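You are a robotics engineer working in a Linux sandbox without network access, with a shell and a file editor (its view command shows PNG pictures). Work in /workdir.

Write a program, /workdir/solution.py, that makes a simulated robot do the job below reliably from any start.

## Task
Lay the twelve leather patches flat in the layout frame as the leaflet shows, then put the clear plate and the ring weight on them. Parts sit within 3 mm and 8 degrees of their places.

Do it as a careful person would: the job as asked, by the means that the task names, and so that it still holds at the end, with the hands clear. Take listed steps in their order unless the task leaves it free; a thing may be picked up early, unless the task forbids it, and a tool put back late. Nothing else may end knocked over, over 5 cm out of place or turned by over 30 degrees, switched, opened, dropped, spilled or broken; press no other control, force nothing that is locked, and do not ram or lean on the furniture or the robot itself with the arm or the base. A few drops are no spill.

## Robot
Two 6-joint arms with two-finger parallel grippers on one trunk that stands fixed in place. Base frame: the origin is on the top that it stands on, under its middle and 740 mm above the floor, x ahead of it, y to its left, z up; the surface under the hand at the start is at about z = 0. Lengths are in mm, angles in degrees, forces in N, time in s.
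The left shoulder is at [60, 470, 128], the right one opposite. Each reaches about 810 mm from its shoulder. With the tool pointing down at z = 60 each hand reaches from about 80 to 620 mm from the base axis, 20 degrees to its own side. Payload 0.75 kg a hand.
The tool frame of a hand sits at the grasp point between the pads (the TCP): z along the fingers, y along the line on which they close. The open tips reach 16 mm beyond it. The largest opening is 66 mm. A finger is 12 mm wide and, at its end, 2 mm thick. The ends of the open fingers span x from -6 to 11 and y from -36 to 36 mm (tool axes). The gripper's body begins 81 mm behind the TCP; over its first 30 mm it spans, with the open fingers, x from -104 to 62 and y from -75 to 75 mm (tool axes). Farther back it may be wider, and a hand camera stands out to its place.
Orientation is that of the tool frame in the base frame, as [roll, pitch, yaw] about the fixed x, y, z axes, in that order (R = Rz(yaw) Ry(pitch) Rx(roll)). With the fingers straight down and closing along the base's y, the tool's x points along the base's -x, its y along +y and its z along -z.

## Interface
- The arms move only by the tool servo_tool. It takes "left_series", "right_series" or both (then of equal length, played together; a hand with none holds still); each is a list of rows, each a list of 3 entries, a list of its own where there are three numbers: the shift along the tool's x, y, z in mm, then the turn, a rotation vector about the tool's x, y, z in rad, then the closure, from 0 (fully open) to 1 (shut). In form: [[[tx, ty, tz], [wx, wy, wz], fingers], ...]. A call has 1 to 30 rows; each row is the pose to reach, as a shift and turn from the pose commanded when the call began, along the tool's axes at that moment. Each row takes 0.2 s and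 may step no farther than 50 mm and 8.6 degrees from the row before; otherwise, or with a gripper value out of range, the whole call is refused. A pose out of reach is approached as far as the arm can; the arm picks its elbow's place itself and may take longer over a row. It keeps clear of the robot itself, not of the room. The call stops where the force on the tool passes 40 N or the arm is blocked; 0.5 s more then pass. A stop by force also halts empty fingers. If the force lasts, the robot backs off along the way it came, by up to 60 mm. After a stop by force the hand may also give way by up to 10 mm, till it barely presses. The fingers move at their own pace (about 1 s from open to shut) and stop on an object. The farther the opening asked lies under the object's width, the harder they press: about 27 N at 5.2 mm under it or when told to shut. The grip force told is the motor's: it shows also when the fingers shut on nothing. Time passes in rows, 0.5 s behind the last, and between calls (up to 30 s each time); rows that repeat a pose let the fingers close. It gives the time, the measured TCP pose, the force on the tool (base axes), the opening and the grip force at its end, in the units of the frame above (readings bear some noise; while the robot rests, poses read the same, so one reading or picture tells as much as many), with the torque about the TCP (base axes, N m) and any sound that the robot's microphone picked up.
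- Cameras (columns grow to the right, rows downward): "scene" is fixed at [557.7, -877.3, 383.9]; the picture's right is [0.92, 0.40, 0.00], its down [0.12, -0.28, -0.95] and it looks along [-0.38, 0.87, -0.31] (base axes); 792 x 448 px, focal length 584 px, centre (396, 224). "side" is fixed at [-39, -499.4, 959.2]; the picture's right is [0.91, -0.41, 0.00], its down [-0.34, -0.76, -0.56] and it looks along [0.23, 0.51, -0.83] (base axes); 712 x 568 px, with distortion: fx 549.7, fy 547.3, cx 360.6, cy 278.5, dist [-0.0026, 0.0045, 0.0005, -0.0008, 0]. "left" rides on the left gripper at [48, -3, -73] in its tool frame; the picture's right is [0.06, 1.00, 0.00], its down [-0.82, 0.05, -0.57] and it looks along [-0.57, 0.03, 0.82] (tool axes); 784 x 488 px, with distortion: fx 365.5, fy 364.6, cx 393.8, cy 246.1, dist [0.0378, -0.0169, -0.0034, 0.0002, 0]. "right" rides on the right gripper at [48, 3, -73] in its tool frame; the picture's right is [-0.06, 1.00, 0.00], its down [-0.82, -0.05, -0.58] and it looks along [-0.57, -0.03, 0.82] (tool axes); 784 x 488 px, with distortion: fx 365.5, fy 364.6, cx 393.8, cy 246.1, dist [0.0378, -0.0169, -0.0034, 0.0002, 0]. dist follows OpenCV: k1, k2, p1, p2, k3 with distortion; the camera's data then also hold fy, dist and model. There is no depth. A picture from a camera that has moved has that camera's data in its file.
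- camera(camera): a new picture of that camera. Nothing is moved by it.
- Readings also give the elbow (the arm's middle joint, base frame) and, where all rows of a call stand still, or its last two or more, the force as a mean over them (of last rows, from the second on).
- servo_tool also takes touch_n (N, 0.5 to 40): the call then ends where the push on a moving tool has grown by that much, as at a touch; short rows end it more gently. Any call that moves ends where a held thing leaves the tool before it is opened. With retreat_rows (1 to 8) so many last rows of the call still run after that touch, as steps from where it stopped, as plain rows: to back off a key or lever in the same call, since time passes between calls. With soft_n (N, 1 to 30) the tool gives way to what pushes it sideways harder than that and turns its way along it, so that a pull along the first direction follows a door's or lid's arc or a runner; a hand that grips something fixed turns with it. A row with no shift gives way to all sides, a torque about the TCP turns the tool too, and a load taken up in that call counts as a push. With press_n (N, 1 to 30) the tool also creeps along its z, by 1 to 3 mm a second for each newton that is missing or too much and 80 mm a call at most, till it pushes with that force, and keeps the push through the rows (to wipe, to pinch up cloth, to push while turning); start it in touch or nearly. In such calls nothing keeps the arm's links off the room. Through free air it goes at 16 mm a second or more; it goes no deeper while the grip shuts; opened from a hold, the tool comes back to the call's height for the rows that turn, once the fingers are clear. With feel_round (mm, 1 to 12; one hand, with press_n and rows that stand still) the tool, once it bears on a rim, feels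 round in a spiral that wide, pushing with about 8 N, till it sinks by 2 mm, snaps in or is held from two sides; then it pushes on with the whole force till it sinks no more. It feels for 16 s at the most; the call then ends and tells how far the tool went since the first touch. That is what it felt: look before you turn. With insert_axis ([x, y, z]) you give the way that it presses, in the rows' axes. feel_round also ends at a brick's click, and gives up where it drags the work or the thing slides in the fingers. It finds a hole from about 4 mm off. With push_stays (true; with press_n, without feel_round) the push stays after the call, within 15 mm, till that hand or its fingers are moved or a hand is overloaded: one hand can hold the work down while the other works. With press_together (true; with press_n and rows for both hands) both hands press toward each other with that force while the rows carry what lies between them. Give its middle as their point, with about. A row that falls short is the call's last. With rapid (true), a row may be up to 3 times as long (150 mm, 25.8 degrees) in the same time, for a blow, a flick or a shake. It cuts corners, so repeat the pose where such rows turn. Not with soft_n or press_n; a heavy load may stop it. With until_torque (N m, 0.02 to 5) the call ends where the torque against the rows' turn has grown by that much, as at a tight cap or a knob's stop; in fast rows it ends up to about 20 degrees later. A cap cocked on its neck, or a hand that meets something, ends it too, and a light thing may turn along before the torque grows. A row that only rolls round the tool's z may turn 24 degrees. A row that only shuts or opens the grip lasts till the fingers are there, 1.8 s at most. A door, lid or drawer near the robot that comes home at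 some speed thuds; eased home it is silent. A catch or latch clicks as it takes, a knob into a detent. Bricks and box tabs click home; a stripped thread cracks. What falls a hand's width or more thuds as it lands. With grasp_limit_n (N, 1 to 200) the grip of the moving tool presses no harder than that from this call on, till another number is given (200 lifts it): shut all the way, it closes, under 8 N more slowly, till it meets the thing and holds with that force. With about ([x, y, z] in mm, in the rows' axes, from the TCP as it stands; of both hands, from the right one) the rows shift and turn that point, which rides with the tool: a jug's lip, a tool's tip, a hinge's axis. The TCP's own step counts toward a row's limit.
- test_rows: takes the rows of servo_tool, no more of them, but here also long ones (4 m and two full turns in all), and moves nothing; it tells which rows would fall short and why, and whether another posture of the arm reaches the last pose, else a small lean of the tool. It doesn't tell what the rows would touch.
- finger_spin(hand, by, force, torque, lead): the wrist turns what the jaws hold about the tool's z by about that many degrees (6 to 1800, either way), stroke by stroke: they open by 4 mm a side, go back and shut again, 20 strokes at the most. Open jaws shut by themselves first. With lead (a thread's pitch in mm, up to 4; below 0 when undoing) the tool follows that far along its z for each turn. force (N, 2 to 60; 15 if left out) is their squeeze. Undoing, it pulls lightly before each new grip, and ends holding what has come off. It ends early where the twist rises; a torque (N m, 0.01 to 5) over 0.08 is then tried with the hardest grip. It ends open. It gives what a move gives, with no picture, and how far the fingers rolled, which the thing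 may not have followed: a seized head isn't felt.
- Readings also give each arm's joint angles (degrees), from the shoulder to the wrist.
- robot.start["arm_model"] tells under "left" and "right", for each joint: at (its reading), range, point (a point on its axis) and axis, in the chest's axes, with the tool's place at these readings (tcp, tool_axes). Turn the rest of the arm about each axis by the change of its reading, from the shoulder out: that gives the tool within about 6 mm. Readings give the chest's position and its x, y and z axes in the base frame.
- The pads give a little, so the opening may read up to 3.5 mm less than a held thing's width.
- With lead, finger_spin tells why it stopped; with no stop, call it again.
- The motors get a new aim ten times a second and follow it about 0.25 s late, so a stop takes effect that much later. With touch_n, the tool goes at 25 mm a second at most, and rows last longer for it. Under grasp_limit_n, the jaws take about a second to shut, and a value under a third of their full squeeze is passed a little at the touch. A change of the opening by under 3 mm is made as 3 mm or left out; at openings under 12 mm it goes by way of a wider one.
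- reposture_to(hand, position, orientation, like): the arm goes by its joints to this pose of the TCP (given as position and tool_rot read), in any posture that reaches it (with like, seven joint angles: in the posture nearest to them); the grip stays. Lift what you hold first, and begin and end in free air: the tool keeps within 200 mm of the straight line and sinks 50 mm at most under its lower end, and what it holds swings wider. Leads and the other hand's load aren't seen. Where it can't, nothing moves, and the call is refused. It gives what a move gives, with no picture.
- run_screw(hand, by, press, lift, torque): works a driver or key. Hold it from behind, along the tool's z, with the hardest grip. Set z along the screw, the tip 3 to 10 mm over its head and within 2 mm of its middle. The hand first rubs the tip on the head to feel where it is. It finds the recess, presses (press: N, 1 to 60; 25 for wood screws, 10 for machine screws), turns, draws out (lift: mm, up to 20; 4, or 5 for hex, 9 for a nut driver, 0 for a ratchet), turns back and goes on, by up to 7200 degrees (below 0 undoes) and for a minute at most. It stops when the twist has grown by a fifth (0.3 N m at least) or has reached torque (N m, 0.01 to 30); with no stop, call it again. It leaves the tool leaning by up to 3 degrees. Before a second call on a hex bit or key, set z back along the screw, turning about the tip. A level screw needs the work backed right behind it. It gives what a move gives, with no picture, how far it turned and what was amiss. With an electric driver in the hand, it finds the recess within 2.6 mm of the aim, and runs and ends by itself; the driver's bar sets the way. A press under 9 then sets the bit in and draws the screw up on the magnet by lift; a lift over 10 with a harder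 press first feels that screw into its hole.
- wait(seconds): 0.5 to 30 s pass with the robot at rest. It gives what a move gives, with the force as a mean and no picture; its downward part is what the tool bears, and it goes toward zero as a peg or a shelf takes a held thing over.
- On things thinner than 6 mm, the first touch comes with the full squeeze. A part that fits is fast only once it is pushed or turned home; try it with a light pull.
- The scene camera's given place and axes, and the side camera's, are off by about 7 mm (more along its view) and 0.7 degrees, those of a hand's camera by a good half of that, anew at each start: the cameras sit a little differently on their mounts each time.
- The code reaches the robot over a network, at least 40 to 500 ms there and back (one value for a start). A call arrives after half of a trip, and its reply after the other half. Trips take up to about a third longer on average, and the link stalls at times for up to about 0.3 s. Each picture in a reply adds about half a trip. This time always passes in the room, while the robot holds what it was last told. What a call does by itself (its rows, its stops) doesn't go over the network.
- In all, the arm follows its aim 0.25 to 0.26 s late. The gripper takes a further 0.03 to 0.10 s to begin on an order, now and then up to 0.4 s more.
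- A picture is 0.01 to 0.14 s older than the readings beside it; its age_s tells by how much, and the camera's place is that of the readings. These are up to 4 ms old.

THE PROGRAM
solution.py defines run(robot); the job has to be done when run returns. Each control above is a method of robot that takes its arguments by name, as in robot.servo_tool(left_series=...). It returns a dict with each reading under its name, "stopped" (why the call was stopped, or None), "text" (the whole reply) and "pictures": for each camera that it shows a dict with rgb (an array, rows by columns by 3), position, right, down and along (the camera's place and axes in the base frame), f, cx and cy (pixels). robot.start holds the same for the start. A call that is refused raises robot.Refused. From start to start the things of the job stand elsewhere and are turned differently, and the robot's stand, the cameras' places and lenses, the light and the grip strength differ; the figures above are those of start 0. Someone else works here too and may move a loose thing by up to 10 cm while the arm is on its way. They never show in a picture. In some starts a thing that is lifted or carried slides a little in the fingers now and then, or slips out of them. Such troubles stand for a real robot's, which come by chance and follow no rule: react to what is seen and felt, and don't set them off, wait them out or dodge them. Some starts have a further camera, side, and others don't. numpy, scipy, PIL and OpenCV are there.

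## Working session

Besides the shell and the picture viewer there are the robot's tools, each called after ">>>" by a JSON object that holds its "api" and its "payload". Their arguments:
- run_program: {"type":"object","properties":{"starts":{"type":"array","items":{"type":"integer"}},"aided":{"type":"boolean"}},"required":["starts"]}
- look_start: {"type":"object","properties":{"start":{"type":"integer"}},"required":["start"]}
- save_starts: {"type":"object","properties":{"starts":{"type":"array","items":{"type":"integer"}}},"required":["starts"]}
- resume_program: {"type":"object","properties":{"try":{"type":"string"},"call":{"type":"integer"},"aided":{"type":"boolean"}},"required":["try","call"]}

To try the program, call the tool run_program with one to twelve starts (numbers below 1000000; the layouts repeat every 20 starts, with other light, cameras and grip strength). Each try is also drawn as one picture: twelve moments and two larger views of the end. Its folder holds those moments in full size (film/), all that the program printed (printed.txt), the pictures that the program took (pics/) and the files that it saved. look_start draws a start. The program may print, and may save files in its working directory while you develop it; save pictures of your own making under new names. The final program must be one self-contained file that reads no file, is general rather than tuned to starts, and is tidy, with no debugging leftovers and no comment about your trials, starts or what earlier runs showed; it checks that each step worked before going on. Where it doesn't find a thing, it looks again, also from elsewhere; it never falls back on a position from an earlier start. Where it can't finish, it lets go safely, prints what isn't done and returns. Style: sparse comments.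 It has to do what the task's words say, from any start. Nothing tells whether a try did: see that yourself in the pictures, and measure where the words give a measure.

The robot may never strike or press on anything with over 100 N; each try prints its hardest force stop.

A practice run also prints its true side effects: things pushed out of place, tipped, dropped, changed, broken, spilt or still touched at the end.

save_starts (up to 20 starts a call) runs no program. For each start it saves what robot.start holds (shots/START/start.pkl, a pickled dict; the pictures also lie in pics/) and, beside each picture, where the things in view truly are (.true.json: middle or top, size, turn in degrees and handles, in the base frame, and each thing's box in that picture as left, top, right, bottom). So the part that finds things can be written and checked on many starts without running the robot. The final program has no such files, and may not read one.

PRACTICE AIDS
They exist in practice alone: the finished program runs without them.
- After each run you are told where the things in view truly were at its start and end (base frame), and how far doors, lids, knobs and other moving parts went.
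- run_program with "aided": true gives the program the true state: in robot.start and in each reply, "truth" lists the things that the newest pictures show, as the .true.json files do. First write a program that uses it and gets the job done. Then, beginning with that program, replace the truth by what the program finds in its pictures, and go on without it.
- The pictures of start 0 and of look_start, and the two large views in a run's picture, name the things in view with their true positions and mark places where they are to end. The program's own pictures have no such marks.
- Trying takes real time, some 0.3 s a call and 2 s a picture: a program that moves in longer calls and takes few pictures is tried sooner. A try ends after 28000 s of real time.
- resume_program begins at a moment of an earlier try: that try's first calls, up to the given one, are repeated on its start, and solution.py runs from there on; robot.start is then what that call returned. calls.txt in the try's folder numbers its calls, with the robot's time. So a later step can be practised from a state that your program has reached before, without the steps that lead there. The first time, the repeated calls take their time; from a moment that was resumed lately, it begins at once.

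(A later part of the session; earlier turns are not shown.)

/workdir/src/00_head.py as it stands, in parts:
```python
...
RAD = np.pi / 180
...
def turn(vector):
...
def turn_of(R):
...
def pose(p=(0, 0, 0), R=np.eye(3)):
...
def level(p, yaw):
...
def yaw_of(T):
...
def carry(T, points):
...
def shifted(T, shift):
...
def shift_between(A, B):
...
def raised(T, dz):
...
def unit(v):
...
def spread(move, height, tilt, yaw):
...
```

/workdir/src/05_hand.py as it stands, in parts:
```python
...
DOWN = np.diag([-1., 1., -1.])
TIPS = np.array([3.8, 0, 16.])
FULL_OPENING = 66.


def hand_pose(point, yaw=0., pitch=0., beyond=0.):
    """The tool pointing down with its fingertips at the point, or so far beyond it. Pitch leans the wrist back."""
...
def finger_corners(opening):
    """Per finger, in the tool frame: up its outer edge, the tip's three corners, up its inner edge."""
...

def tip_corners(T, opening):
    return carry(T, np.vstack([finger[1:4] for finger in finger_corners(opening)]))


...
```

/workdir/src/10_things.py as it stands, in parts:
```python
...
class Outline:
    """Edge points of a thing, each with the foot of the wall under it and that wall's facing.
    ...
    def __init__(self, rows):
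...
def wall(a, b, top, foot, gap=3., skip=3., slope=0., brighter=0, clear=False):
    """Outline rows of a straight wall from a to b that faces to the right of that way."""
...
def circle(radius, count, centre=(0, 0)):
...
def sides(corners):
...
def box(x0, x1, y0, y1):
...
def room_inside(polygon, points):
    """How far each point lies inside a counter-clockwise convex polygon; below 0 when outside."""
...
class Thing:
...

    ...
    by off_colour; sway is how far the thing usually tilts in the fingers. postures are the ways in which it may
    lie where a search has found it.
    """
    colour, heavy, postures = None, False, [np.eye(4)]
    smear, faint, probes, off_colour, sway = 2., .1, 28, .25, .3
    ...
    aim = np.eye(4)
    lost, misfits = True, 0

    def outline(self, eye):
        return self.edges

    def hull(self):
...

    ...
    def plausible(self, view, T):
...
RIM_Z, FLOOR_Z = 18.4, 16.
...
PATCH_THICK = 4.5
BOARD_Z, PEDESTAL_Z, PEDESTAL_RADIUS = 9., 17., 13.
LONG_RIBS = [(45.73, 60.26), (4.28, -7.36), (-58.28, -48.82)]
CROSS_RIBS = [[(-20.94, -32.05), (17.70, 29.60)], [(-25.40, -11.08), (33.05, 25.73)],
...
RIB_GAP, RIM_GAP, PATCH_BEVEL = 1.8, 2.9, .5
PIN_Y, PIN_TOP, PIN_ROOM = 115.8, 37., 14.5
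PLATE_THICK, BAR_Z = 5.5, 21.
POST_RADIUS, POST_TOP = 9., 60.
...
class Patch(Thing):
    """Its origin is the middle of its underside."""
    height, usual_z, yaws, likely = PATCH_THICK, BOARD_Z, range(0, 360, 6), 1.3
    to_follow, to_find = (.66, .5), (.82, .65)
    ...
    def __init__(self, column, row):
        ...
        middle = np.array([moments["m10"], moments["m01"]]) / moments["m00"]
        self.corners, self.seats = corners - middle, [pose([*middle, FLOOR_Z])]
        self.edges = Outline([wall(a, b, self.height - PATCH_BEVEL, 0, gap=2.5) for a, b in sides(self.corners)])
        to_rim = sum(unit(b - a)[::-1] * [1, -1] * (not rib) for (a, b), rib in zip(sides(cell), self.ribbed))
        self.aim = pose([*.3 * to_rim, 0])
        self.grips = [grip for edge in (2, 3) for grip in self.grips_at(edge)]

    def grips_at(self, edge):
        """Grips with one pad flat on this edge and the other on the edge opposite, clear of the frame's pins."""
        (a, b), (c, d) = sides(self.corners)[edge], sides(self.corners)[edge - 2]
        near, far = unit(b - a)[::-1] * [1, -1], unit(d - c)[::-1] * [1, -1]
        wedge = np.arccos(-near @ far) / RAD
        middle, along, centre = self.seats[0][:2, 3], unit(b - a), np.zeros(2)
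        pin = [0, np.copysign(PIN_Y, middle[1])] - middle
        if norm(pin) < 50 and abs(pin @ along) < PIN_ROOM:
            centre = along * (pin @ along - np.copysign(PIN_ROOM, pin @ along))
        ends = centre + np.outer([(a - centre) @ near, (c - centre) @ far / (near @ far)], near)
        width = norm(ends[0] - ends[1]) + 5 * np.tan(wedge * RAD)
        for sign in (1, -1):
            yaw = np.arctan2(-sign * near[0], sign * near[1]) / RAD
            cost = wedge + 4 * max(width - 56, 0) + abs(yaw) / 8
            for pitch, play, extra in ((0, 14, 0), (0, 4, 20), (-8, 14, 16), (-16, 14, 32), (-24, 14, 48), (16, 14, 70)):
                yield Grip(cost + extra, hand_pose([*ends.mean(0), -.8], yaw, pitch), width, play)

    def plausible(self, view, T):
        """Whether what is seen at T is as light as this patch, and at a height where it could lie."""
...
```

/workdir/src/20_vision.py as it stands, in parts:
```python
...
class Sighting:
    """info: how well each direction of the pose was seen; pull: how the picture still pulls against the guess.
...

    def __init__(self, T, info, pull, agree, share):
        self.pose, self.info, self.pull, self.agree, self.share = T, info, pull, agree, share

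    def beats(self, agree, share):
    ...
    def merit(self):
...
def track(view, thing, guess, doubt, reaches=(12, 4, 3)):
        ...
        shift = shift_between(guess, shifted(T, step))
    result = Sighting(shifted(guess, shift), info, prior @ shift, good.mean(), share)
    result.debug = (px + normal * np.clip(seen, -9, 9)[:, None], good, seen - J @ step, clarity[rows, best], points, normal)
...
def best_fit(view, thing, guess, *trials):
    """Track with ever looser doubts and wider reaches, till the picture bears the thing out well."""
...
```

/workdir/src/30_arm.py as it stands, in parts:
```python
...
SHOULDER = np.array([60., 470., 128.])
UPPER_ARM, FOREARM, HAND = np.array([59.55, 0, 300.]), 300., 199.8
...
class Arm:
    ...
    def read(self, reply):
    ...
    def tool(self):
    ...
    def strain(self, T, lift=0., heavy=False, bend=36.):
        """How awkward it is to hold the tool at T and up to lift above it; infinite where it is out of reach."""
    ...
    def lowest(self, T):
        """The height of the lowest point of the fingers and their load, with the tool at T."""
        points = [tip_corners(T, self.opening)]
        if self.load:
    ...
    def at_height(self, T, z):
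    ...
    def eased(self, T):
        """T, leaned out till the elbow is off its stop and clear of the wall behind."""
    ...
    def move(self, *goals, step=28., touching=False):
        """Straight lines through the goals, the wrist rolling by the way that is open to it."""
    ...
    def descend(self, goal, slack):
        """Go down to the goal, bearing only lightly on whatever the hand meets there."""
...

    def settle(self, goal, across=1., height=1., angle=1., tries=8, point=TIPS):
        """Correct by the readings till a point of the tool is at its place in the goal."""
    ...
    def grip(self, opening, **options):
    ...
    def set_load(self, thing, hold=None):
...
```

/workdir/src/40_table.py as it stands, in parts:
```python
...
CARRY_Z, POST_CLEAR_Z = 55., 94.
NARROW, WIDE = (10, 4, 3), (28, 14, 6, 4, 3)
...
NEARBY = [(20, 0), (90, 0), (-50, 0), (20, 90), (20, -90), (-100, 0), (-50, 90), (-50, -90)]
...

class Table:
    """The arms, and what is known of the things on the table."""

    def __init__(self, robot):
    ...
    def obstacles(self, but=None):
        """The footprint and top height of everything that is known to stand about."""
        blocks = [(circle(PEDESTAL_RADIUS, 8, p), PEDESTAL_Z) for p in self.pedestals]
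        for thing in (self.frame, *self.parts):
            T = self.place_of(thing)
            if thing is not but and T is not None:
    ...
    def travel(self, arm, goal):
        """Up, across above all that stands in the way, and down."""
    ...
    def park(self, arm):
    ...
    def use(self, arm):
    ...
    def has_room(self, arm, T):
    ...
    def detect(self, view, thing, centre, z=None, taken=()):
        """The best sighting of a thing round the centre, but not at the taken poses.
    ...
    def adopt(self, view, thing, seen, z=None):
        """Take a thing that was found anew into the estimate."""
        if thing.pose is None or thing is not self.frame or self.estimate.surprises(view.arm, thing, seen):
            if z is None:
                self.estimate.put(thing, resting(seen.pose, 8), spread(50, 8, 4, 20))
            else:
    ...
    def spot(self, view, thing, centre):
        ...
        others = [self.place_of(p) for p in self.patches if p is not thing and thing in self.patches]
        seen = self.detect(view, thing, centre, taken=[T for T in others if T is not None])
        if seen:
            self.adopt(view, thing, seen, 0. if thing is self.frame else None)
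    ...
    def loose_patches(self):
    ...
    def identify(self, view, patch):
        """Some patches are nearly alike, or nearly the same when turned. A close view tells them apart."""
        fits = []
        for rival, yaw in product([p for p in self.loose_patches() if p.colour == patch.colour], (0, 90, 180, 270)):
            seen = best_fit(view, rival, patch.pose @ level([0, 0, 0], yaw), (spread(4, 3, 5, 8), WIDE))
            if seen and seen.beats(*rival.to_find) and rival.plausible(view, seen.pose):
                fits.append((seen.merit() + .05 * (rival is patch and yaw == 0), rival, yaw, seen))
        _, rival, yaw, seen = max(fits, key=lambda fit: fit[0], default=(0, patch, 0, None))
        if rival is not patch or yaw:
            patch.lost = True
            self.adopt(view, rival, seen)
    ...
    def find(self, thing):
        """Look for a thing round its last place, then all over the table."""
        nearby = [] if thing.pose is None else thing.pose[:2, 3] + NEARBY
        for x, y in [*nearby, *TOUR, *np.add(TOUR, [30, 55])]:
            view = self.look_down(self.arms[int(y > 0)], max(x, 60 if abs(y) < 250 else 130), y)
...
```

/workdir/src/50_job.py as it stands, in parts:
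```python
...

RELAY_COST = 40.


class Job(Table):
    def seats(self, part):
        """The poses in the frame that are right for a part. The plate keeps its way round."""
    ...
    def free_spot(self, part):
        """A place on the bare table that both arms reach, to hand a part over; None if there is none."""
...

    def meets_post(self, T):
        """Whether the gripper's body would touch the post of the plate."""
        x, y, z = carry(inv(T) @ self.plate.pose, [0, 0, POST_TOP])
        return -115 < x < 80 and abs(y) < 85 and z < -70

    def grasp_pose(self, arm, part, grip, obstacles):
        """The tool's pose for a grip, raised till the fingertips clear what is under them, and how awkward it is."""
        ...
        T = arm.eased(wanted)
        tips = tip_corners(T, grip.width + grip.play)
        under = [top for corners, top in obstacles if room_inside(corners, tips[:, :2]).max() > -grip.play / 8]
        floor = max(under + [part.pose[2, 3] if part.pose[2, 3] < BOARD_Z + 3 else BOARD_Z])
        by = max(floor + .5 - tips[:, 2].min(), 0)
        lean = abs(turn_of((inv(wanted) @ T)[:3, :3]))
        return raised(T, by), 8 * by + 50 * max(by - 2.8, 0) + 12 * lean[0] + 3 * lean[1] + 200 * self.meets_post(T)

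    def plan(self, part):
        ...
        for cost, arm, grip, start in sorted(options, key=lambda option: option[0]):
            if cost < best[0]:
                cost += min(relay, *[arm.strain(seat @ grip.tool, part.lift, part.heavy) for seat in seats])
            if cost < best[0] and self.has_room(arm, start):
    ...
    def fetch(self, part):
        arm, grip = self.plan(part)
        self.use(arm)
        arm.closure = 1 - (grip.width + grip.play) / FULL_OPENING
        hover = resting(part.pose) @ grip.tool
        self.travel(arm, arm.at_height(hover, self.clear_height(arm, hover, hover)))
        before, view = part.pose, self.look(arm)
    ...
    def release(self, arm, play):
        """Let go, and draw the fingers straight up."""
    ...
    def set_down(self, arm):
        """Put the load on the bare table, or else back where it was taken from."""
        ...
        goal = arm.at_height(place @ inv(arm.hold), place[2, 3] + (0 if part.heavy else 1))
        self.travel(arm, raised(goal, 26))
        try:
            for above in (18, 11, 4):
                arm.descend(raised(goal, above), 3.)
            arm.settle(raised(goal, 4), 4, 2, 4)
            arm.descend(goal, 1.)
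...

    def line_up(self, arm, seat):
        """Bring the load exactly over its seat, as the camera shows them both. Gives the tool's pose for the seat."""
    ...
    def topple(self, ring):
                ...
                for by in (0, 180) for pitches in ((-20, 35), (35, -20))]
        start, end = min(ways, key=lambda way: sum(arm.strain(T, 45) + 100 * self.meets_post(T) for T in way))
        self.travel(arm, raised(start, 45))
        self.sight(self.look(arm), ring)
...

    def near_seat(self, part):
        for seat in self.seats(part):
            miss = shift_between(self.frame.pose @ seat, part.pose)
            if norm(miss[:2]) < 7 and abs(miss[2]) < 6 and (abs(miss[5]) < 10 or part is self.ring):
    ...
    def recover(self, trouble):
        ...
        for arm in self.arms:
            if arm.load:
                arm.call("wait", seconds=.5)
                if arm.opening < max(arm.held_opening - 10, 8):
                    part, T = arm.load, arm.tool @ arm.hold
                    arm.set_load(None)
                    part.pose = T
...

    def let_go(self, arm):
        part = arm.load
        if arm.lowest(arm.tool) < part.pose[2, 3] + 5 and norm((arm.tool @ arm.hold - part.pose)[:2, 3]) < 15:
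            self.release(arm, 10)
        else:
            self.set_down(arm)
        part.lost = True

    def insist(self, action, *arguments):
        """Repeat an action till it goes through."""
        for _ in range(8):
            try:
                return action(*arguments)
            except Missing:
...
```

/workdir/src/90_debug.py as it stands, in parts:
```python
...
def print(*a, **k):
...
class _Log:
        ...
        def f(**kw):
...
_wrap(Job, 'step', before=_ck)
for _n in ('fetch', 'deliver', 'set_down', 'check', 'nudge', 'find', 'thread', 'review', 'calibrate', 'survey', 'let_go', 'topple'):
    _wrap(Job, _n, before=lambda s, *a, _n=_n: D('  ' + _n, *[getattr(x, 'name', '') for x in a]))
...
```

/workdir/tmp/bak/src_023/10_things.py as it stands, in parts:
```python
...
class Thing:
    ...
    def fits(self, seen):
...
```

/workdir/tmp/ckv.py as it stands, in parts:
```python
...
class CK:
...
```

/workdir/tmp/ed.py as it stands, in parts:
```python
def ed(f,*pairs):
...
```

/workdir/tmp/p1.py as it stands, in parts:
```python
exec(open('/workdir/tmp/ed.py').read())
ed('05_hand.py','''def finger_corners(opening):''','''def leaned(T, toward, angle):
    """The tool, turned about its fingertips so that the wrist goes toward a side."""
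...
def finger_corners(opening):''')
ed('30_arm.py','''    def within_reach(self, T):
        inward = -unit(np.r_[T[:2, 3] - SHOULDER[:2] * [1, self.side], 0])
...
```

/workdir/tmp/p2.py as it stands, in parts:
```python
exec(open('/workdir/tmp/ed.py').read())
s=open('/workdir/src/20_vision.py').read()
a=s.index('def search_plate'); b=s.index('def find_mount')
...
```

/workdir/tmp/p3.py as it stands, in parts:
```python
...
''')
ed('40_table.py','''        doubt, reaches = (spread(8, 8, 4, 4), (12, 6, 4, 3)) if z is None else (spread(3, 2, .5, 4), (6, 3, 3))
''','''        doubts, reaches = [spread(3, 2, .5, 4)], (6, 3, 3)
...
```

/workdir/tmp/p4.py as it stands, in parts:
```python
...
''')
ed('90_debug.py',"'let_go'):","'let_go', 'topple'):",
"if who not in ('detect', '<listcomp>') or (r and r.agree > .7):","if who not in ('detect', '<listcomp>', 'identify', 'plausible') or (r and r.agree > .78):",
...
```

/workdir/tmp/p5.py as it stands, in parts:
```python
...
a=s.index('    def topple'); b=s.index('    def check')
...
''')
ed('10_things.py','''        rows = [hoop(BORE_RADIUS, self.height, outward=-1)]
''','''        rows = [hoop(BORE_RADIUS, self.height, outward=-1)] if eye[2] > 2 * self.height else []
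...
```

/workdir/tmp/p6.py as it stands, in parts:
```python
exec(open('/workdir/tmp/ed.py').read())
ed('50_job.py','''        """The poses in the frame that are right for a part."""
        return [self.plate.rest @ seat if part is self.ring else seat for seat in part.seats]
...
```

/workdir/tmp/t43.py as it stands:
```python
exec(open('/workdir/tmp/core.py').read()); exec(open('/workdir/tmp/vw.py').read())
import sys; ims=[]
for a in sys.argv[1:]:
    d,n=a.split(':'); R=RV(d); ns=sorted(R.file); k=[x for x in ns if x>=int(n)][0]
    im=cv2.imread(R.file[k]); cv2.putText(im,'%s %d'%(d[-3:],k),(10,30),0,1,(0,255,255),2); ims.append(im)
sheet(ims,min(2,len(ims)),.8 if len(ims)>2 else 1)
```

View /workdir/tmp/a.jpg

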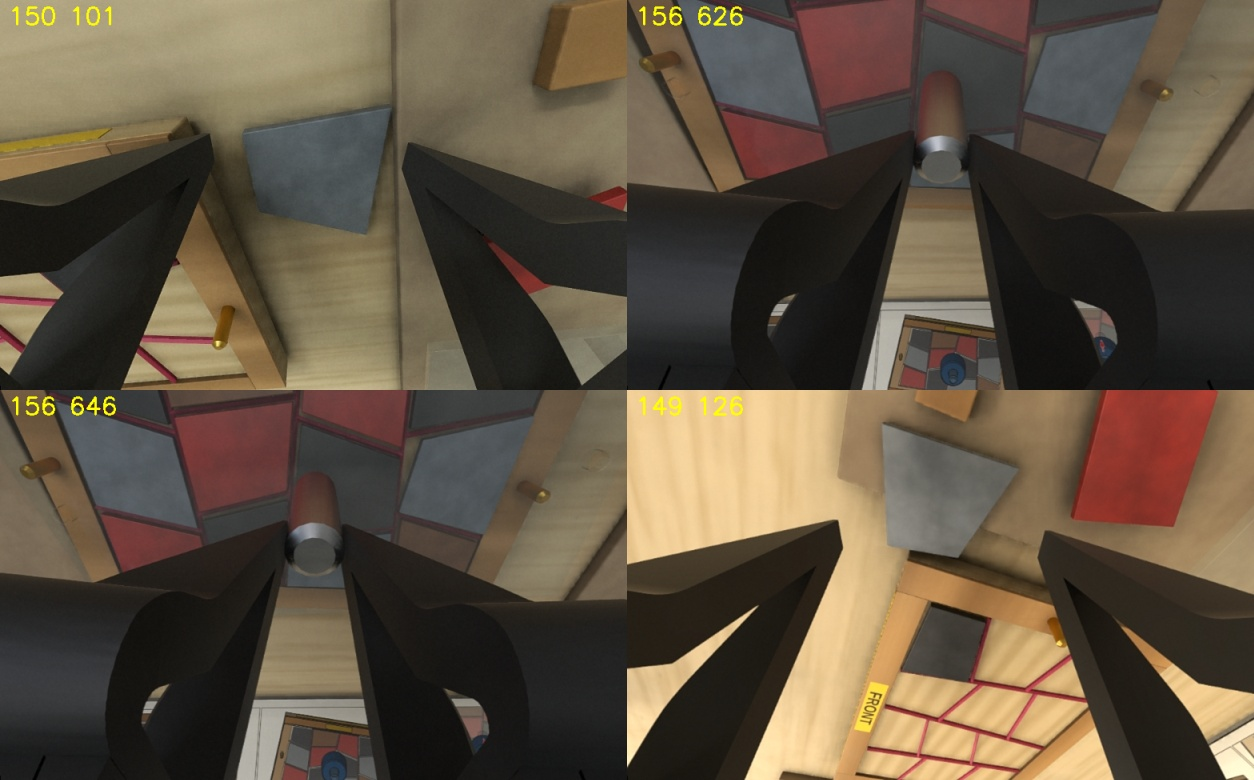

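```bash
cd /workdir && python - <<'E'
import pickle,numpy as np,glob
for r in sorted(glob.glob('runs/04[0-5]_*')):
    try: L=pickle.load(open(r+'/log.pkl','rb'))
    except Exception: continue
    seen={}
    for i,(n,kw,d) in enumerate(L):
        if n=='camera' and d.get('truth'):
            for t in d['truth']:
                if 'leather' in t['name'] and t.get('tilt',0)>100:
                    k=(round(t['centre'][0]/8),round(t['centre'][1]/8),t['tilt'])
                    seen.setdefault(k,[]).append(i)
    if seen: print(r,[(k[0]*8,k[1]*8,k[2],v[:1]+v[-1:]) for k,v in seen.items()][:8])
E
grep -h STAGED runs/045_start1{48,50,51}/dbg.txt | grep drop | cut -c1-80 | head -30
```

```text
runs/045_start146 [(248, 296, 162, [271, 277]), (296, 72, 168, [285, 285]), (296, 80, 168, [287, 287]), (296, 80, 178, [298, 298]), (296, 80, 173, [301, 301]), (296, 80, 174, [316, 316]), (296, 72, 177, [324, 367]), (288, 80, 177, [346, 348])]
runs/045_start148 [(352, 336, 158, [176, 184]), (256, 96, 179, [192, 192]), (248, 96, 180, [216, 216]), (256, 96, 180, [218, 551]), (256, 96, 177, [229, 502])]
runs/045_start150 [(272, -232, 180, [183, 522])]
runs/045_start151 [(288, 368, 163, [322, 334]), (288, 424, 180, [336, 1044])]
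runs/045_start156 [(256, 216, 166, [155, 163]), (256, 216, 167, [173, 182]), (256, 208, 169, [190, 195]), (288, 128, 177, [203, 203]), (288, 120, 176, [205, 344]), (288, 120, 180, [347, 626]), (288, 112, 180, [636, 686])]
!! STAGED early drop red 2 [314. 350.  94.] call 169
!! STAGED early drop bro 3 [ 290. -298.   54.] call 308
!! STAGED early drop red 3 [312. 256.  55.] call 353
!! STAGED early drop cle e [392. 268.  53.] call 472
!! STAGED early drop rin t [ 357. -334.   50.] call 517
!! STAGED early drop gre 1 [285. 202.  55.] call 91
!! STAGED early drop bro 1 [ 320. -254.   59.] call 176
!! STAGED early drop bla 1 [ 269. -117.   57.] call 50
!! STAGED early drop bla 2 [ 308. -139.   56.] call 175
!! STAGED drop black patch of column 2 at [255.  95.  58.] call 193
!! STAGED early drop bla 3 [323. 361.  57.] call 315
```

```bash
cd /workdir && python tmp/t43.py 045_start150:183 045_start151:336 045_start156:163 045_start148:184
```

```text
(no output)
```

View /workdir/tmp/a.jpg

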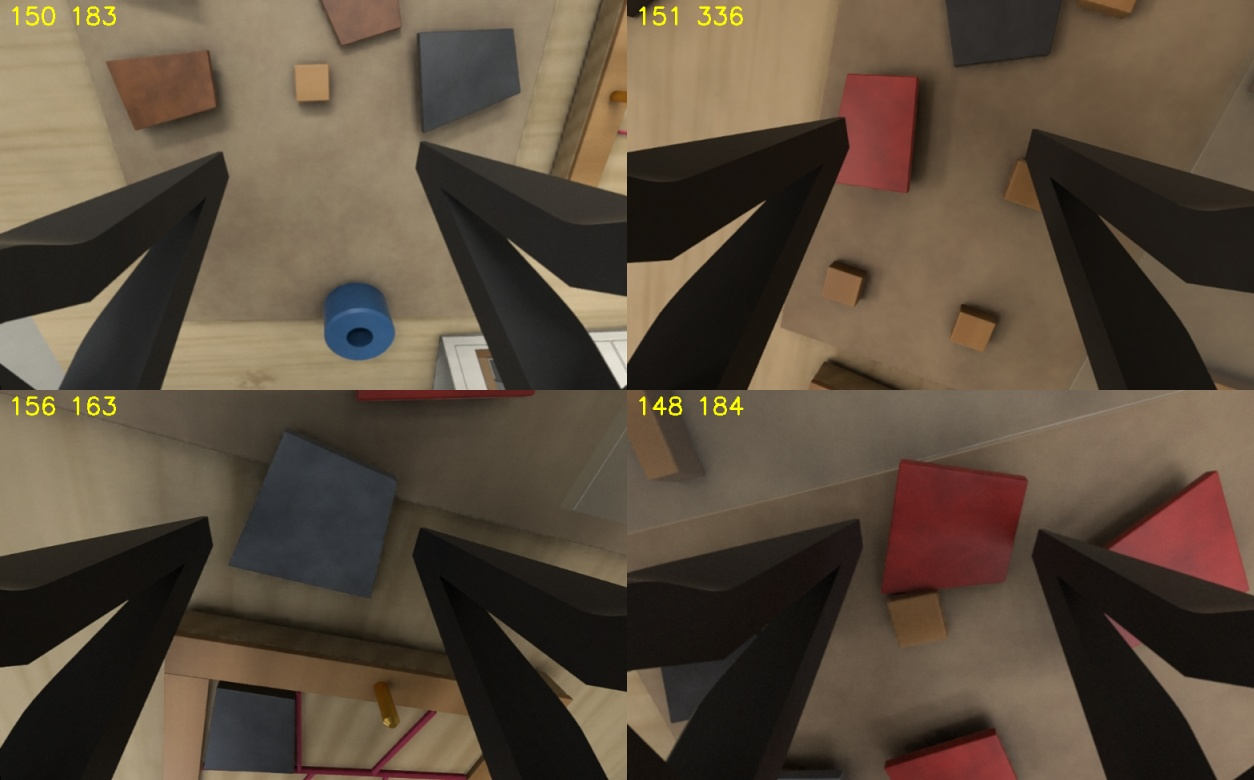

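```bash
cd /workdir && cat tmp/core.py | head -30; cat tmp/ckv.py; cat > tmp/t50.py <<'E'
exec(open('/workdir/tmp/core.py').read())
P=[Patch(c,r) for c in range(4) for r in range(3)]
def fit(A,B):
    best=[]
    for k in range(4):
        b=np.roll(B,k,0); a=A-A.mean(0); b=b-b.mean(0)
        th=np.arctan2((b[:,0]*a[:,1]-b[:,1]*a[:,0]).sum(),(a*b).sum())
        r=b@turn([0,0,th/RAD])[:2,:2].T
        best.append((norm(a-r,axis=1).max().round(1),round(th/RAD)))
    return min(best)
for p in P:
    M=p.corners[::-1]*[-1,1]
    print(p.name.ljust(26),'self',fit(p.corners,M),[ (q.name[:3]+q.name[-1],fit(q.corners,M)) for q in P if q is not p and q.name[:3]==p.name[:3]])
E
python tmp/t50.py | sed 's/np.float64//g'
```

```text
import glob,pickle,time
for _f in sorted(glob.glob('/workdir/src/[0-5]*.py')): exec(compile(open(_f).read(),_f,'exec'))
np.set_printoptions(precision=2,suppress=True,linewidth=180)
class R0:
    def __init__(s,st): s.start=st
def draw(view,*ss):
    im=np.clip(view.rgb[:,:,::-1]*170,0,255).astype(np.uint8); im[view.free==0]=im[view.free==0]//2+np.uint8([40,0,0])
    for s in ss:
        if s is None: continue
        for p,g in zip(*s.debug[:2]): cv2.circle(im,tuple((p*4).round().astype(int)),6,(0,255,0) if g>.5 else (255,0,255),-1,cv2.LINE_AA,2)
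    return im
def sheet(ims,cols,sc,out='/workdir/tmp/a.jpg'):
    ims=[cv2.resize(i,None,fx=sc,fy=sc,interpolation=cv2.INTER_AREA) for i in ims]
    while len(ims)%cols: ims.append(ims[0]*0)
    cv2.imwrite(out,np.vstack([np.hstack(ims[i:i+cols]) for i in range(0,len(ims),cols)]))
# exec after core+vw. CK(run, call) -> .job, .views(): (n, View, centre)
class CK:
    def __init__(s,run,call):
        s.R=RV(run); s.call=call
        class U(pickle.Unpickler):
            def persistent_load(self,k): return None if k=='robot' else globals()[k]
        s.job=U(open(s.R.d+'/ck_%d.pkl'%call,'rb')).load()
    def views(s,upto=10**9):
        for n in sorted(s.R.file):
            if not s.call<n<=upto: continue
            name=s.R.log[n][1]['camera']; arm=[a for a in s.job.arms if a.name==name][0]
            arm.read([l[2] for l in s.R.log[:n] if name+'_position' in l[2]][-1])
            p=dict(s.R.log[n][2]['pictures'][name],rgb=cv2.imread(s.R.file[n])[:,:,::-1].copy())
            yield n,View(p,arm),carry(arm.tool,TIPS)[:2]
def show(v,s,thing,half=110,sc=2):
    return crop(v,s.debug[0],s.debug[1],v.project(carry(s.pose,[0,0,thing.height/2])),half=half,sc=sc)
def p6(T): return shift_between(pose(),T).round(0)
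black patch of column 1    self ((3.0), 11) [('bla2', ((5.9), 3)), ('bla3', ((8.6), -81)), ('bla4', ((7.2), -178))]
grey patch of column 1     self ((3.2), 2) [('gre2', ((11.6), 4)), ('gre4', ((8.8), -94))]
brown patch of column 1    self ((5.3), -94) [('bro3', ((9.8), 0))]
red patch of column 2      self ((1.6), -97) [('red3', ((8.0), -176)), ('red4', ((8.0), 84))]
black patch of column 2    self ((5.0), -5) [('bla1', ((5.9), 3)), ('bla3', ((8.9), -88)), ('bla4', ((7.6), 175))]
grey patch of column 2     self ((4.2), 6) [('gre1', ((11.6), 4)), ('gre4', ((9.6), 175))]
brown patch of column 3    self ((4.5), 7) [('bro1', ((9.8), 0))]
red patch of column 3      self ((8.1), -77) [('red2', ((8.0), -176)), ('red4', ((4.3), 5))]
black patch of column 3    self ((4.6), 98) [('bla1', ((8.6), -81)), ('bla2', ((8.9), -88)), ('bla4', ((4.5), 1))]
black patch of column 4    self ((5.4), -95) [('bla1', ((7.2), -178)), ('bla2', ((7.6), 175)), ('bla3', ((4.5), 1))]
grey patch of column 4     self ((4.1), 80) [('gre1', ((8.8), -94)), ('gre2', ((9.6), 175))]
red patch of column 4      self ((4.4), -7) [('red2', ((8.0), 84)), ('red3', ((4.3), 5))]
```

```bash
cd /workdir && cp -r src tmp/bak/src_046 && cat tmp/ed.py && ls runs/034_start126 | head -20 && cat > tmp/t51.py <<'E'
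exec(open('/workdir/tmp/core.py').read()); exec(open('/workdir/tmp/vw.py').read()); exec(open('/workdir/tmp/ckv.py').read())
BODY = np.array(list(product(np.linspace(-104, 70, 9), np.linspace(-75, 75, 9), (-70, -111))))
def clearance(points, obstacles, margin):
    ground = np.max([top * (room_inside(corners, points[:, :2]) > -margin) for corners, top in obstacles], 0)
    return (points[:, 2] - ground).min()
for d in sorted(glob.glob('/workdir/runs/034_*')):
    cks=sorted(int(f.split('ck_')[1][:-4]) for f in glob.glob(d+'/ck_*'))
    job=CK(d.split('/')[-1],cks[0]).job; p=job.patches[4]; spot=job.free_spot(p); ob=job.obstacles(p)
    ob+=[(box(-47,47,-47,47)+q,9) for q in job.pedestals]
    print(d[-3:],job.frame.pose[:2,3].round(),spot,end=' ')
    if spot is None: print(); continue
    for arm in job.arms:
        res=[]
        for yaw in range(0,360,10):
            T=hand_pose([*spot,0],yaw,73,16); T=raised(T,5-clearance(carry(T,BODY),ob,12))
            s=arm.strain(T,45)
            if np.isfinite(s) and abs(shift_between(T,arm.eased(T))).max()<.1: res.append((int(T[2,3]),yaw,int(s)))
        print(arm.name,sorted(res)[:3],end=' ')
    print()
E
python tmp/t51.py
```

```text
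def ed(f,*pairs):
    f='/workdir/src/'+f; s=open(f).read()
    for a,b in zip(pairs[::2],pairs[1::2]):
        assert s.count(a)==1,(f,s.count(a),a[:70])
        s=s.replace(a,b)
    open(f,'w').write(s)
calls.txt
ck_113.pkl
ck_114.pkl
ck_123.pkl
ck_135.pkl
ck_145.pkl
ck_153.pkl
ck_154.pkl
ck_162.pkl
ck_173.pkl
ck_174.pkl
ck_183.pkl
ck_206.pkl
ck_207.pkl
ck_217.pkl
ck_231.pkl
ck_233.pkl
ck_242.pkl
ck_262.pkl
ck_263.pkl
126 [240.  51.] [90. 80.] right [(51, 0, 20), (51, 10, 20), (51, 20, 22)] left [(51, 0, 19), (51, 10, 18), (51, 20, 17)] 
127 [342.  50.] [160.  40.] right [(51, 0, 21), (51, 10, 22), (51, 340, 21)] left [(51, 0, 21), (51, 10, 20), (51, 20, 18)] 
128 [286.  64.] [120.  60.] right [(51, 0, 20), (51, 10, 21), (51, 350, 20)] left [(51, 0, 20), (51, 10, 18), (51, 20, 17)] 
129 [343.  68.] [160.  30.] right [(51, 0, 20), (51, 10, 22), (51, 340, 18)] left [(51, 0, 21), (51, 10, 20), (51, 20, 18)] 
131 [324.  69.] [150.  40.] right [(51, 0, 21), (51, 340, 22), (51, 350, 20)] left [(51, 0, 21), (51, 10, 19), (51, 20, 18)] 
132 [294.  19.] [130.  60.] right [(51, 0, 19), (51, 10, 20), (51, 20, 22)] left [(51, 0, 19), (51, 10, 18), (51, 20, 16)] 
133 [339.  61.] [150.  40.] right [(51, 0, 21), (51, 10, 22), (51, 340, 21)] left [(51, 0, 20), (51, 10, 18), (51, 20, 17)] 
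134 [333.  63.] [150. -40.] right [(51, 0, 20), (51, 10, 22), (51, 330, 16)] left [(51, 0, 20), (51, 10, 19), (51, 20, 21)] 
135 [297.  54.] [130. -60.] right [(51, 0, 20), (51, 10, 22), (51, 330, 16)] left [(51, 0, 20), (51, 10, 20), (51, 350, 21)] 
136 [281.  42.] [120.  60.] right [(51, 0, 20), (51, 10, 21), (51, 20, 23)] left [(51, 0, 20), (51, 10, 18), (51, 20, 17)] 
137 [289.  59.] [130.  60.] right [(51, 0, 21), (51, 10, 22), (51, 350, 21)] left [(51, 0, 20), (51, 10, 18), (51, 20, 17)] 
139 [294.  45.] [130.  60.] right [(51, 0, 20), (51, 10, 21), (51, 350, 20)] left [(51, 0, 19), (51, 10, 18), (51, 20, 17)] 
```

View /workdir/start0/pics/000_scene.png

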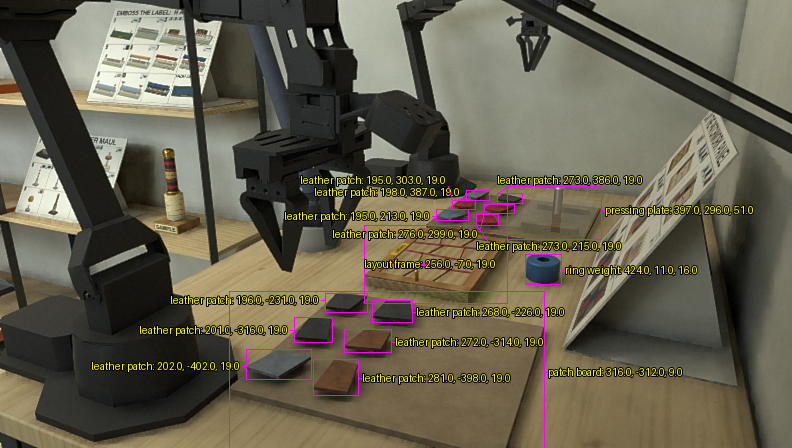

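```bash
cd /workdir && cat > tmp/t51.py <<'E'
exec(open('/workdir/tmp/core.py').read()); exec(open('/workdir/tmp/vw.py').read()); exec(open('/workdir/tmp/ckv.py').read())
BODY = np.array(list(product(np.linspace(-104, 70, 9), np.linspace(-75, 75, 9), (-70, -111))))
def clearance(points, obstacles, margin):
    ground = np.max([top * (room_inside(corners, points[:, :2]) > -margin) for corners, top in obstacles], 0)
    return (points[:, 2] - ground).min()
def spots_(self,part):
    spots = np.array([[x, y] for x in range(40, 470, 20) for y in range(-150, 160, 20)], float)
    radius = norm(part.corners, axis=1).max()
    room = np.min([*[-room_inside(corners, spots) - radius - 12 for corners, _ in self.obstacles(part)],
                   *[norm(spots - p, axis=1) - radius - 62 for p in self.pedestals],
                   *[565 - norm(spots - SHOULDER[:2] * [1, side], axis=1) for side in (1, -1)],
                   norm(spots, axis=1) - radius - 75], 0)
    return spots[room>-8]
for d in sorted(glob.glob('/workdir/runs/034_*'))[:8]:
    cks=sorted(int(f.split('ck_')[1][:-4]) for f in glob.glob(d+'/ck_*'))
    job=CK(d.split('/')[-1],cks[0]).job; p=job.patches[4]; S=spots_(job,p); ob=job.obstacles(p)
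    ob+=[(box(-47,47,-47,47)+q,9) for q in job.pedestals]
    print(d[-3:],job.frame.pose[:2,3].round(),len(S),end=' ')
    for arm in job.arms:
        res=[]
        for spot,yaw in product(S,range(0,360,15)):
            T=hand_pose([*spot,0],yaw,73,16)
            if norm(carry(T,[[0,0,-z] for z in (80,140,200)])[:,:2],axis=1).min()<135: continue
            s=arm.strain(raised(T,55),45)
            if np.isinf(s): continue
            T=raised(T,5-clearance(carry(T,BODY),ob,12))
            if abs(shift_between(T,arm.eased(T))).max()<.1: res.append((int(T[2,3]),int(s),yaw,spot.astype(int).tolist()))
        print(arm.name,len(res),sorted(res)[:2],end=' ')
    print()
E
time python tmp/t51.py
```

```text
126 [240.  51.] 13 right 40 [(70, 14, 210, [60, -90]), (70, 15, 195, [80, -90])] left 44 [(70, 14, 165, [100, 90]), (70, 15, 165, [60, 90])] 
127 [342.  50.] 61 right 180 [(51, 15, 195, [60, -90]), (51, 15, 195, [80, -90])] left 192 [(51, 13, 150, [60, 90]), (51, 14, 165, [100, 90])] 
128 [286.  64.] 36 right 115 [(57, 14, 210, [60, -90]), (57, 17, 180, [60, -90])] left 118 [(57, 13, 150, [80, 90]), (57, 14, 150, [60, 90])] 
129 [343.  68.] 60 right 178 [(51, 14, 210, [60, -90]), (51, 16, 195, [60, -90])] left 188 [(51, 14, 165, [100, 90]), (51, 15, 165, [60, 90])] 
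131 [324.  69.] 53 right 169 [(51, 13, 210, [60, -90]), (51, 17, 180, [60, -90])] left 164 [(51, 14, 150, [60, 90]), (51, 15, 165, [60, 90])] 
132 [294.  19.] 43 right 118 [(51, 19, 180, [60, -90]), (51, 21, 165, [60, 90])] left 126 [(51, 16, 165, [60, 90]), (51, 18, 180, [60, 90])] 
133 [339.  61.] 58 right 177 [(51, 13, 210, [60, -90]), (51, 15, 195, [60, -90])] left 171 [(51, 14, 150, [60, 90]), (51, 15, 165, [100, 90])] 
134 [333.  63.] 62 right 177 [(51, 14, 210, [60, -90]), (51, 16, 195, [60, -90])] left 183 [(51, 14, 150, [60, 90]), (51, 15, 165, [80, 70])] 
real	0m13.914s
user	0m14.077s
sys	0m0.032s
```

```bash
cd /workdir && cat > tmp/e50.py <<'E'
exec(open('/workdir/tmp/ed.py').read())
ed('05_hand.py',
'''FULL_OPENING = 66.
''','''FULL_OPENING = 66.
BODY = np.array(list(product(np.linspace(-104, 62, 9), np.linspace(-75, 75, 9), (-81, -111))))
''',
'''def tip_corners(T, opening):
    return carry(T, np.vstack([finger[1:4] for finger in finger_corners(opening)]))
''','''def finger_points(T, opening):
    """The corners of the fingertips, and points up the outer edges."""
    return carry(T, np.vstack([[*np.linspace(f[0], f[1], 6), *f[2:4]] for f in finger_corners(opening)]))
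''')
ed('30_arm.py','points = [tip_corners(T, self.opening)]','points = [finger_points(T, self.opening)]')
ed('10_things.py',
'''    lie where a search has found it.
''','''    lie where a search has found it. A stray thing is one that has had to be searched for.
''',
'''    lost, misfits = True, 0

''','''    lost, stray, face_down, misfits = True, False, False, 0

    def faces(self):
        return [self]

''',
'''BOARD_Z, PEDESTAL_Z, PEDESTAL_RADIUS = 9., 17., 13.
''','''BOARD_Z, BOARD_MARGIN, PEDESTAL_Z, PEDESTAL_RADIUS = 9., 47., 17., 13.
''',
'''    """Its origin is the middle of its underside."""
''','''    """Its origin is the middle of its underside. Both faces look alike: face down, only its outline is mirrored."""
''',
'''        self.corners, self.seats = corners - middle, [pose([*middle, FLOOR_Z])]
        self.edges = Outline([wall(a, b, self.height - PATCH_BEVEL, 0, gap=2.5) for a, b in sides(self.corners)])
        to_rim = sum(unit(b - a)[::-1] * [1, -1] * (not rib) for (a, b), rib in zip(sides(cell), self.ribbed))
        self.aim = pose([*.3 * to_rim, 0])
        self.grips = [grip for edge in (2, 3) for grip in self.grips_at(edge)]
''','''        to_rim = sum(unit(b - a)[::-1] * [1, -1] * (not rib) for (a, b), rib in zip(sides(cell), self.ribbed))
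        self.seats, self.aim = [pose([*middle, FLOOR_Z])], pose([*.3 * to_rim, 0])
        self.set_shape(corners - middle)

    def set_shape(self, corners):
        self.corners = corners
        self.edges = Outline([wall(a, b, self.height - PATCH_BEVEL, 0, gap=2.5) for a, b in sides(corners)])
        self.grips = [grip for edge in (2, 3) for grip in self.grips_at(edge)]

    def turn_over(self):
        self.face_down = not self.face_down
        self.set_shape(self.corners[::-1] * [-1, 1])

    def faces(self):
        if not self.stray:
            return [self]
        other = copy(self)
        other.turn_over()
        return [self, other]
''',
'''        for sign in (1, -1):
            yaw = np.arctan2(-sign * near[0], sign * near[1]) / RAD
            cost = wedge + 4 * max(width - 56, 0) + abs(yaw) / 8
            for pitch, play, extra in ((0, 14, 0), (0, 4, 20), (-8, 14, 16), (-16, 14, 32), (-24, 14, 48), (16, 14, 70)):
''','''        for sign in (1, -1):
            yaw = np.arctan2(-sign * near[0], sign * near[1]) / RAD
            cost = wedge + 4 * max(width - 56, 0) + abs(yaw) / 8
            for pitch, play, extra in PATCH_GRIPS + FLIP_GRIPS * self.face_down:
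''',
'''PIN_Y, PIN_TOP''','''# Grips on a patch: the hand's pitch, its play, and what the grip costs.
PATCH_GRIPS = [(0, 14, 0), (0, 4, 20), (-8, 14, 16), (-16, 14, 32), (-24, 14, 48), (16, 14, 70)]
FLIP_GRIPS = [(-35, 14, -200), (-28, 14, -130)]
PIN_Y, PIN_TOP''')
ed('20_vision.py',
'''    def __init__(self, T, info, pull, agree, share):
        self.pose, self.info, self.pull, self.agree, self.share = T, info, pull, agree, share
''','''    def __init__(self, thing, T, info, pull, agree, share):
        self.face_down, self.pose, self.info, self.pull = thing.face_down, T, info, pull
        self.agree, self.share = agree, share
''',
'Sighting(shifted(guess, shift)','Sighting(thing, shifted(guess, shift)')
ed('40_table.py',
'''

class Table:''','''

def clearance(points, obstacles, margin):
    """How far the points stay above the table, and above the obstacles widened by the margin."""
    ground = np.max([top * (room_inside(corners, points[:, :2]) > -margin) for corners, top in obstacles], 0)
    return (points[:, 2] - ground).min()


class Table:''',
'''        blocks = [(circle(PEDESTAL_RADIUS, 8, p), PEDESTAL_Z) for p in self.pedestals]
''','''        blocks = [(circle(PEDESTAL_RADIUS, 8, p), PEDESTAL_Z) for p in self.pedestals]
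        blocks += [(p + BOARD_MARGIN * box(-1, 1, -1, 1), BOARD_Z) for p in self.pedestals]
''',
'''        """Take a thing that was found anew into the estimate."""
''','''        """Take a thing that was found anew into the estimate."""
        if seen.face_down != thing.face_down:
            thing.turn_over()
''',
'''        seen = self.detect(view, thing, centre, taken=[T for T in others if T is not None])
''','''        finds = [self.detect(view, face, centre, taken=[T for T in others if T is not None]) for face in thing.faces()]
        seen = max(filter(None, finds), key=Sighting.merit, default=None)
''',
'''        fits = []
        for rival, yaw in product([p for p in self.loose_patches() if p.colour == patch.colour], (0, 90, 180, 270)):
            seen = best_fit(view, rival, patch.pose @ level([0, 0, 0], yaw), (spread(4, 3, 5, 8), WIDE))
            if seen and seen.beats(*rival.to_find) and rival.plausible(view, seen.pose):
                fits.append((seen.merit() + .05 * (rival is patch and yaw == 0), rival, yaw, seen))
        _, rival, yaw, seen = max(fits, key=lambda fit: fit[0], default=(0, patch, 0, None))
        if rival is not patch or yaw:
''','''        rivals, fits = [(p, face) for p in self.loose_patches() if p.colour == patch.colour for face in p.faces()], []
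        for (rival, face), yaw in product(rivals, (0, 90, 180, 270)):
            seen = best_fit(view, face, patch.pose @ level([0, 0, 0], yaw), (spread(4, 3, 5, 8), WIDE))
            if seen and seen.beats(*rival.to_find) and rival.plausible(view, seen.pose):
                as_thought = face is patch and yaw == 0
                fits.append((seen.merit() + .05 * as_thought, as_thought, rival, seen))
        _, as_thought, rival, seen = max(fits, key=lambda fit: fit[0], default=(0, True, patch, None))
        if not as_thought:
''',
'''        nearby = [] if thing.pose is None else thing.pose[:2, 3] + NEARBY
''','''        thing.stray = True
        nearby = [] if thing.pose is None else thing.pose[:2, 3] + NEARBY
''')
ed('50_job.py',
'''RELAY_COST = 40.
''','''RELAY_COST, FLIP_TURN = 40., 108.
''',
'''                       *[norm(spots - p, axis=1) - radius - 62 for p in self.pedestals],
''','',
'''    def meets_post(self, T):
        """Whether the gripper's body would touch the post of the plate."""
        x, y, z = carry(inv(T) @ self.plate.pose, [0, 0, POST_TOP])
        return -115 < x < 80 and abs(y) < 85 and z < -70

''','',
'''        tips = tip_corners(T, grip.width + grip.play)
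        under = [top for corners, top in obstacles if room_inside(corners, tips[:, :2]).max() > -grip.play / 8]
        floor = max(under + [part.pose[2, 3] if part.pose[2, 3] < BOARD_Z + 3 else BOARD_Z])
        by = max(floor + .5 - tips[:, 2].min(), 0)
        lean = abs(turn_of((inv(wanted) @ T)[:3, :3]))
        return raised(T, by), 8 * by + 50 * max(by - 2.8, 0) + 12 * lean[0] + 3 * lean[1] + 200 * self.meets_post(T)
''','''        fingers = finger_points(T, grip.width + grip.play)
        floor = part.pose[2, 3] if part.pose[2, 3] < BOARD_Z + 3 else BOARD_Z
        by = max(.5 - min(clearance(fingers, obstacles, grip.play / 8), fingers[:, 2].min() - floor), 0)
        lean, T = abs(turn_of((inv(wanted) @ T)[:3, :3])), raised(T, by)
        return T, 8 * by + 50 * max(by - 2.8, 0) + 12 * lean[0] + 3 * lean[1] + 400 * (headroom(T, obstacles) < 10)
''',
'''            if cost < best[0]:
                cost += min''','''            if cost < best[0] and not part.face_down:
                cost += min''',
'''        self.travel(arm, raised(goal, 26))
        try:
            for above in (18, 11, 4):
                arm.descend(raised(goal, above), 3.)
            arm.settle''','''        self.travel(arm, raised(goal, 26))
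        try:
            arm.lower(raised(goal, 4))
            arm.settle''',
'''    def line_up(self''','''    def flip(self, arm):
        """Tip a patch that is face down beyond upright, low over the table, so that it sinks face up when let go."""
        patch, spot, obstacles = arm.load, self.free_spot(arm.load), self.obstacles(arm.load)
        tipped, ways = pose(R=arm.hold[:3, :3].T @ turn([0, -FLIP_TURN, 0])) @ pose([0, 0, 10]), []
        for yaw in range(0, 360, 10) if spot is not None and tipped[2, 2] < 0 else ():
            goal = level([*spot, 0], yaw) @ tipped
            goal = raised(goal, 8 - headroom(goal, obstacles))
            upright = hand_pose([*spot, goal[2, 3] + 25], yaw_of(goal @ pose(R=turn([0, 90, 0]) @ DOWN)))
            if np.allclose(goal, arm.eased(goal)) and norm(carry(goal, [0, 0, -HAND])[:2]) > 190:
                ways.append((goal[2, 3] + arm.strain(goal, 40) + arm.strain(upright), upright, goal))
        ways = (way[1:] for way in sorted(ways, key=lambda way: way[0]) if np.isfinite(way[0]))
        upright, goal = next((way for way in ways if self.has_room(arm, way[0])), (None, None))
        if goal is None:
            return self.set_down(arm)
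        self.travel(arm, upright)
        arm.move(raised(goal, 40))
        arm.lower(goal)
        arm.grip(FULL_OPENING)
        arm.set_load(None)
        patch.turn_over()
        patch.pose, patch.lost = level([*spot, 0], 0), True
        arm.move(raised(goal, 40), upright)

    def line_up(self''',
'''        self.use(arm)
        strain, seat =''','''        self.use(arm)
        if part.face_down:
            return self.flip(arm)
        strain, seat =''',
'''        start, end = min(ways, key=lambda way: sum(arm.strain(T, 45) + 100 * self.meets_post(T) for T in way))
''','''        obstacles = self.obstacles(ring)
        start, end = min(ways, key=lambda way: sum(arm.strain(T, 45) + 100 * (headroom(T, obstacles) < 10) for T in way))
''',
'''    def near_seat(self, part):
        for seat in self.seats(part):
''','''    def near_seat(self, part):
        for seat in () if part.face_down else self.seats(part):
''',
'''    def let_go(self, arm):
        part = arm.load
        if arm.lowest(arm.tool) < part.pose[2, 3] + 5 and norm((arm.tool @ arm.hold - part.pose)[:2, 3]) < 15:
            self.release(arm, 10)
        else:
            self.set_down(arm)
        part.lost = True
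''','''    def let_go(self, arm):
        """Put the load down if it has been lifted; failing that, leave it on whatever is under it."""
        part = arm.load
        if arm.lowest(arm.tool) > part.pose[2, 3] + 5 or norm((arm.tool @ arm.hold - part.pose)[:2, 3]) > 15:
            with suppress(Trouble):
                self.set_down(arm)
        if arm.load and arm.lowest(arm.tool) > CARRY_Z - 8:
            with suppress(Trouble):
                arm.lower(arm.at_height(arm.tool, 0))
        if arm.load:
            self.release(arm, 14)
        part.lost = True
''',
'''            if arm.load:
                job.let_go(arm)
            job.park(arm)
''','''            if arm.load:
                job.let_go(arm)
        with suppress(Trouble):
            job.park(arm)
''')
ed('40_table.py','''    return (points[:, 2] - ground).min()
''','''    return (points[:, 2] - ground).min()


def headroom(T, obstacles):
    return clearance(carry(T, BODY), obstacles, 12)
''')
ed('30_arm.py','''    def settle(self''','''    def lower(self, goal):
        """Descend by short steps, where anything may be in the way."""
        for above in np.arange(0, self.tool[2, 3] - goal[2, 3] - 3, 7)[::-1]:
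            self.descend(raised(goal, above), 3.)

    def settle(self''')
ed('90_debug.py',"'let_go', 'topple')","'let_go', 'topple', 'flip')")
E
python tmp/e50.py && cat > tmp/t52.py <<'E'
exec(open('/workdir/tmp/core.py').read())
for p in (-35,-28,0):
    h=inv(hand_pose([0,0,0],40,p))
    tipped=pose(R=h[:3,:3].T@turn([0,-FLIP_TURN,0]))
    up=hand_pose([0,0,0],yaw_of(tipped@pose(R=turn([0,90,0])@DOWN)))
    print(p,tipped[2,2].round(2),abs(tipped[:3,:3]-hand_pose([0,0,0],40,p+108)[:3,:3]).max().round(3),yaw_of(tipped@pose(R=turn([0,90,0])@DOWN)),(tipped@h)[2,2], yaw_of(tipped))
E
python tmp/t52.py
```

```text
-35 -0.29 0.0 40.000000000000014 -0.3090169943749474 -140.0
-28 -0.17 0.0 40.000000000000014 -0.30901699437494734 -140.0
0 0.31 0.0 40.00000000000001 -0.30901699437494734 40.00000000000001
```

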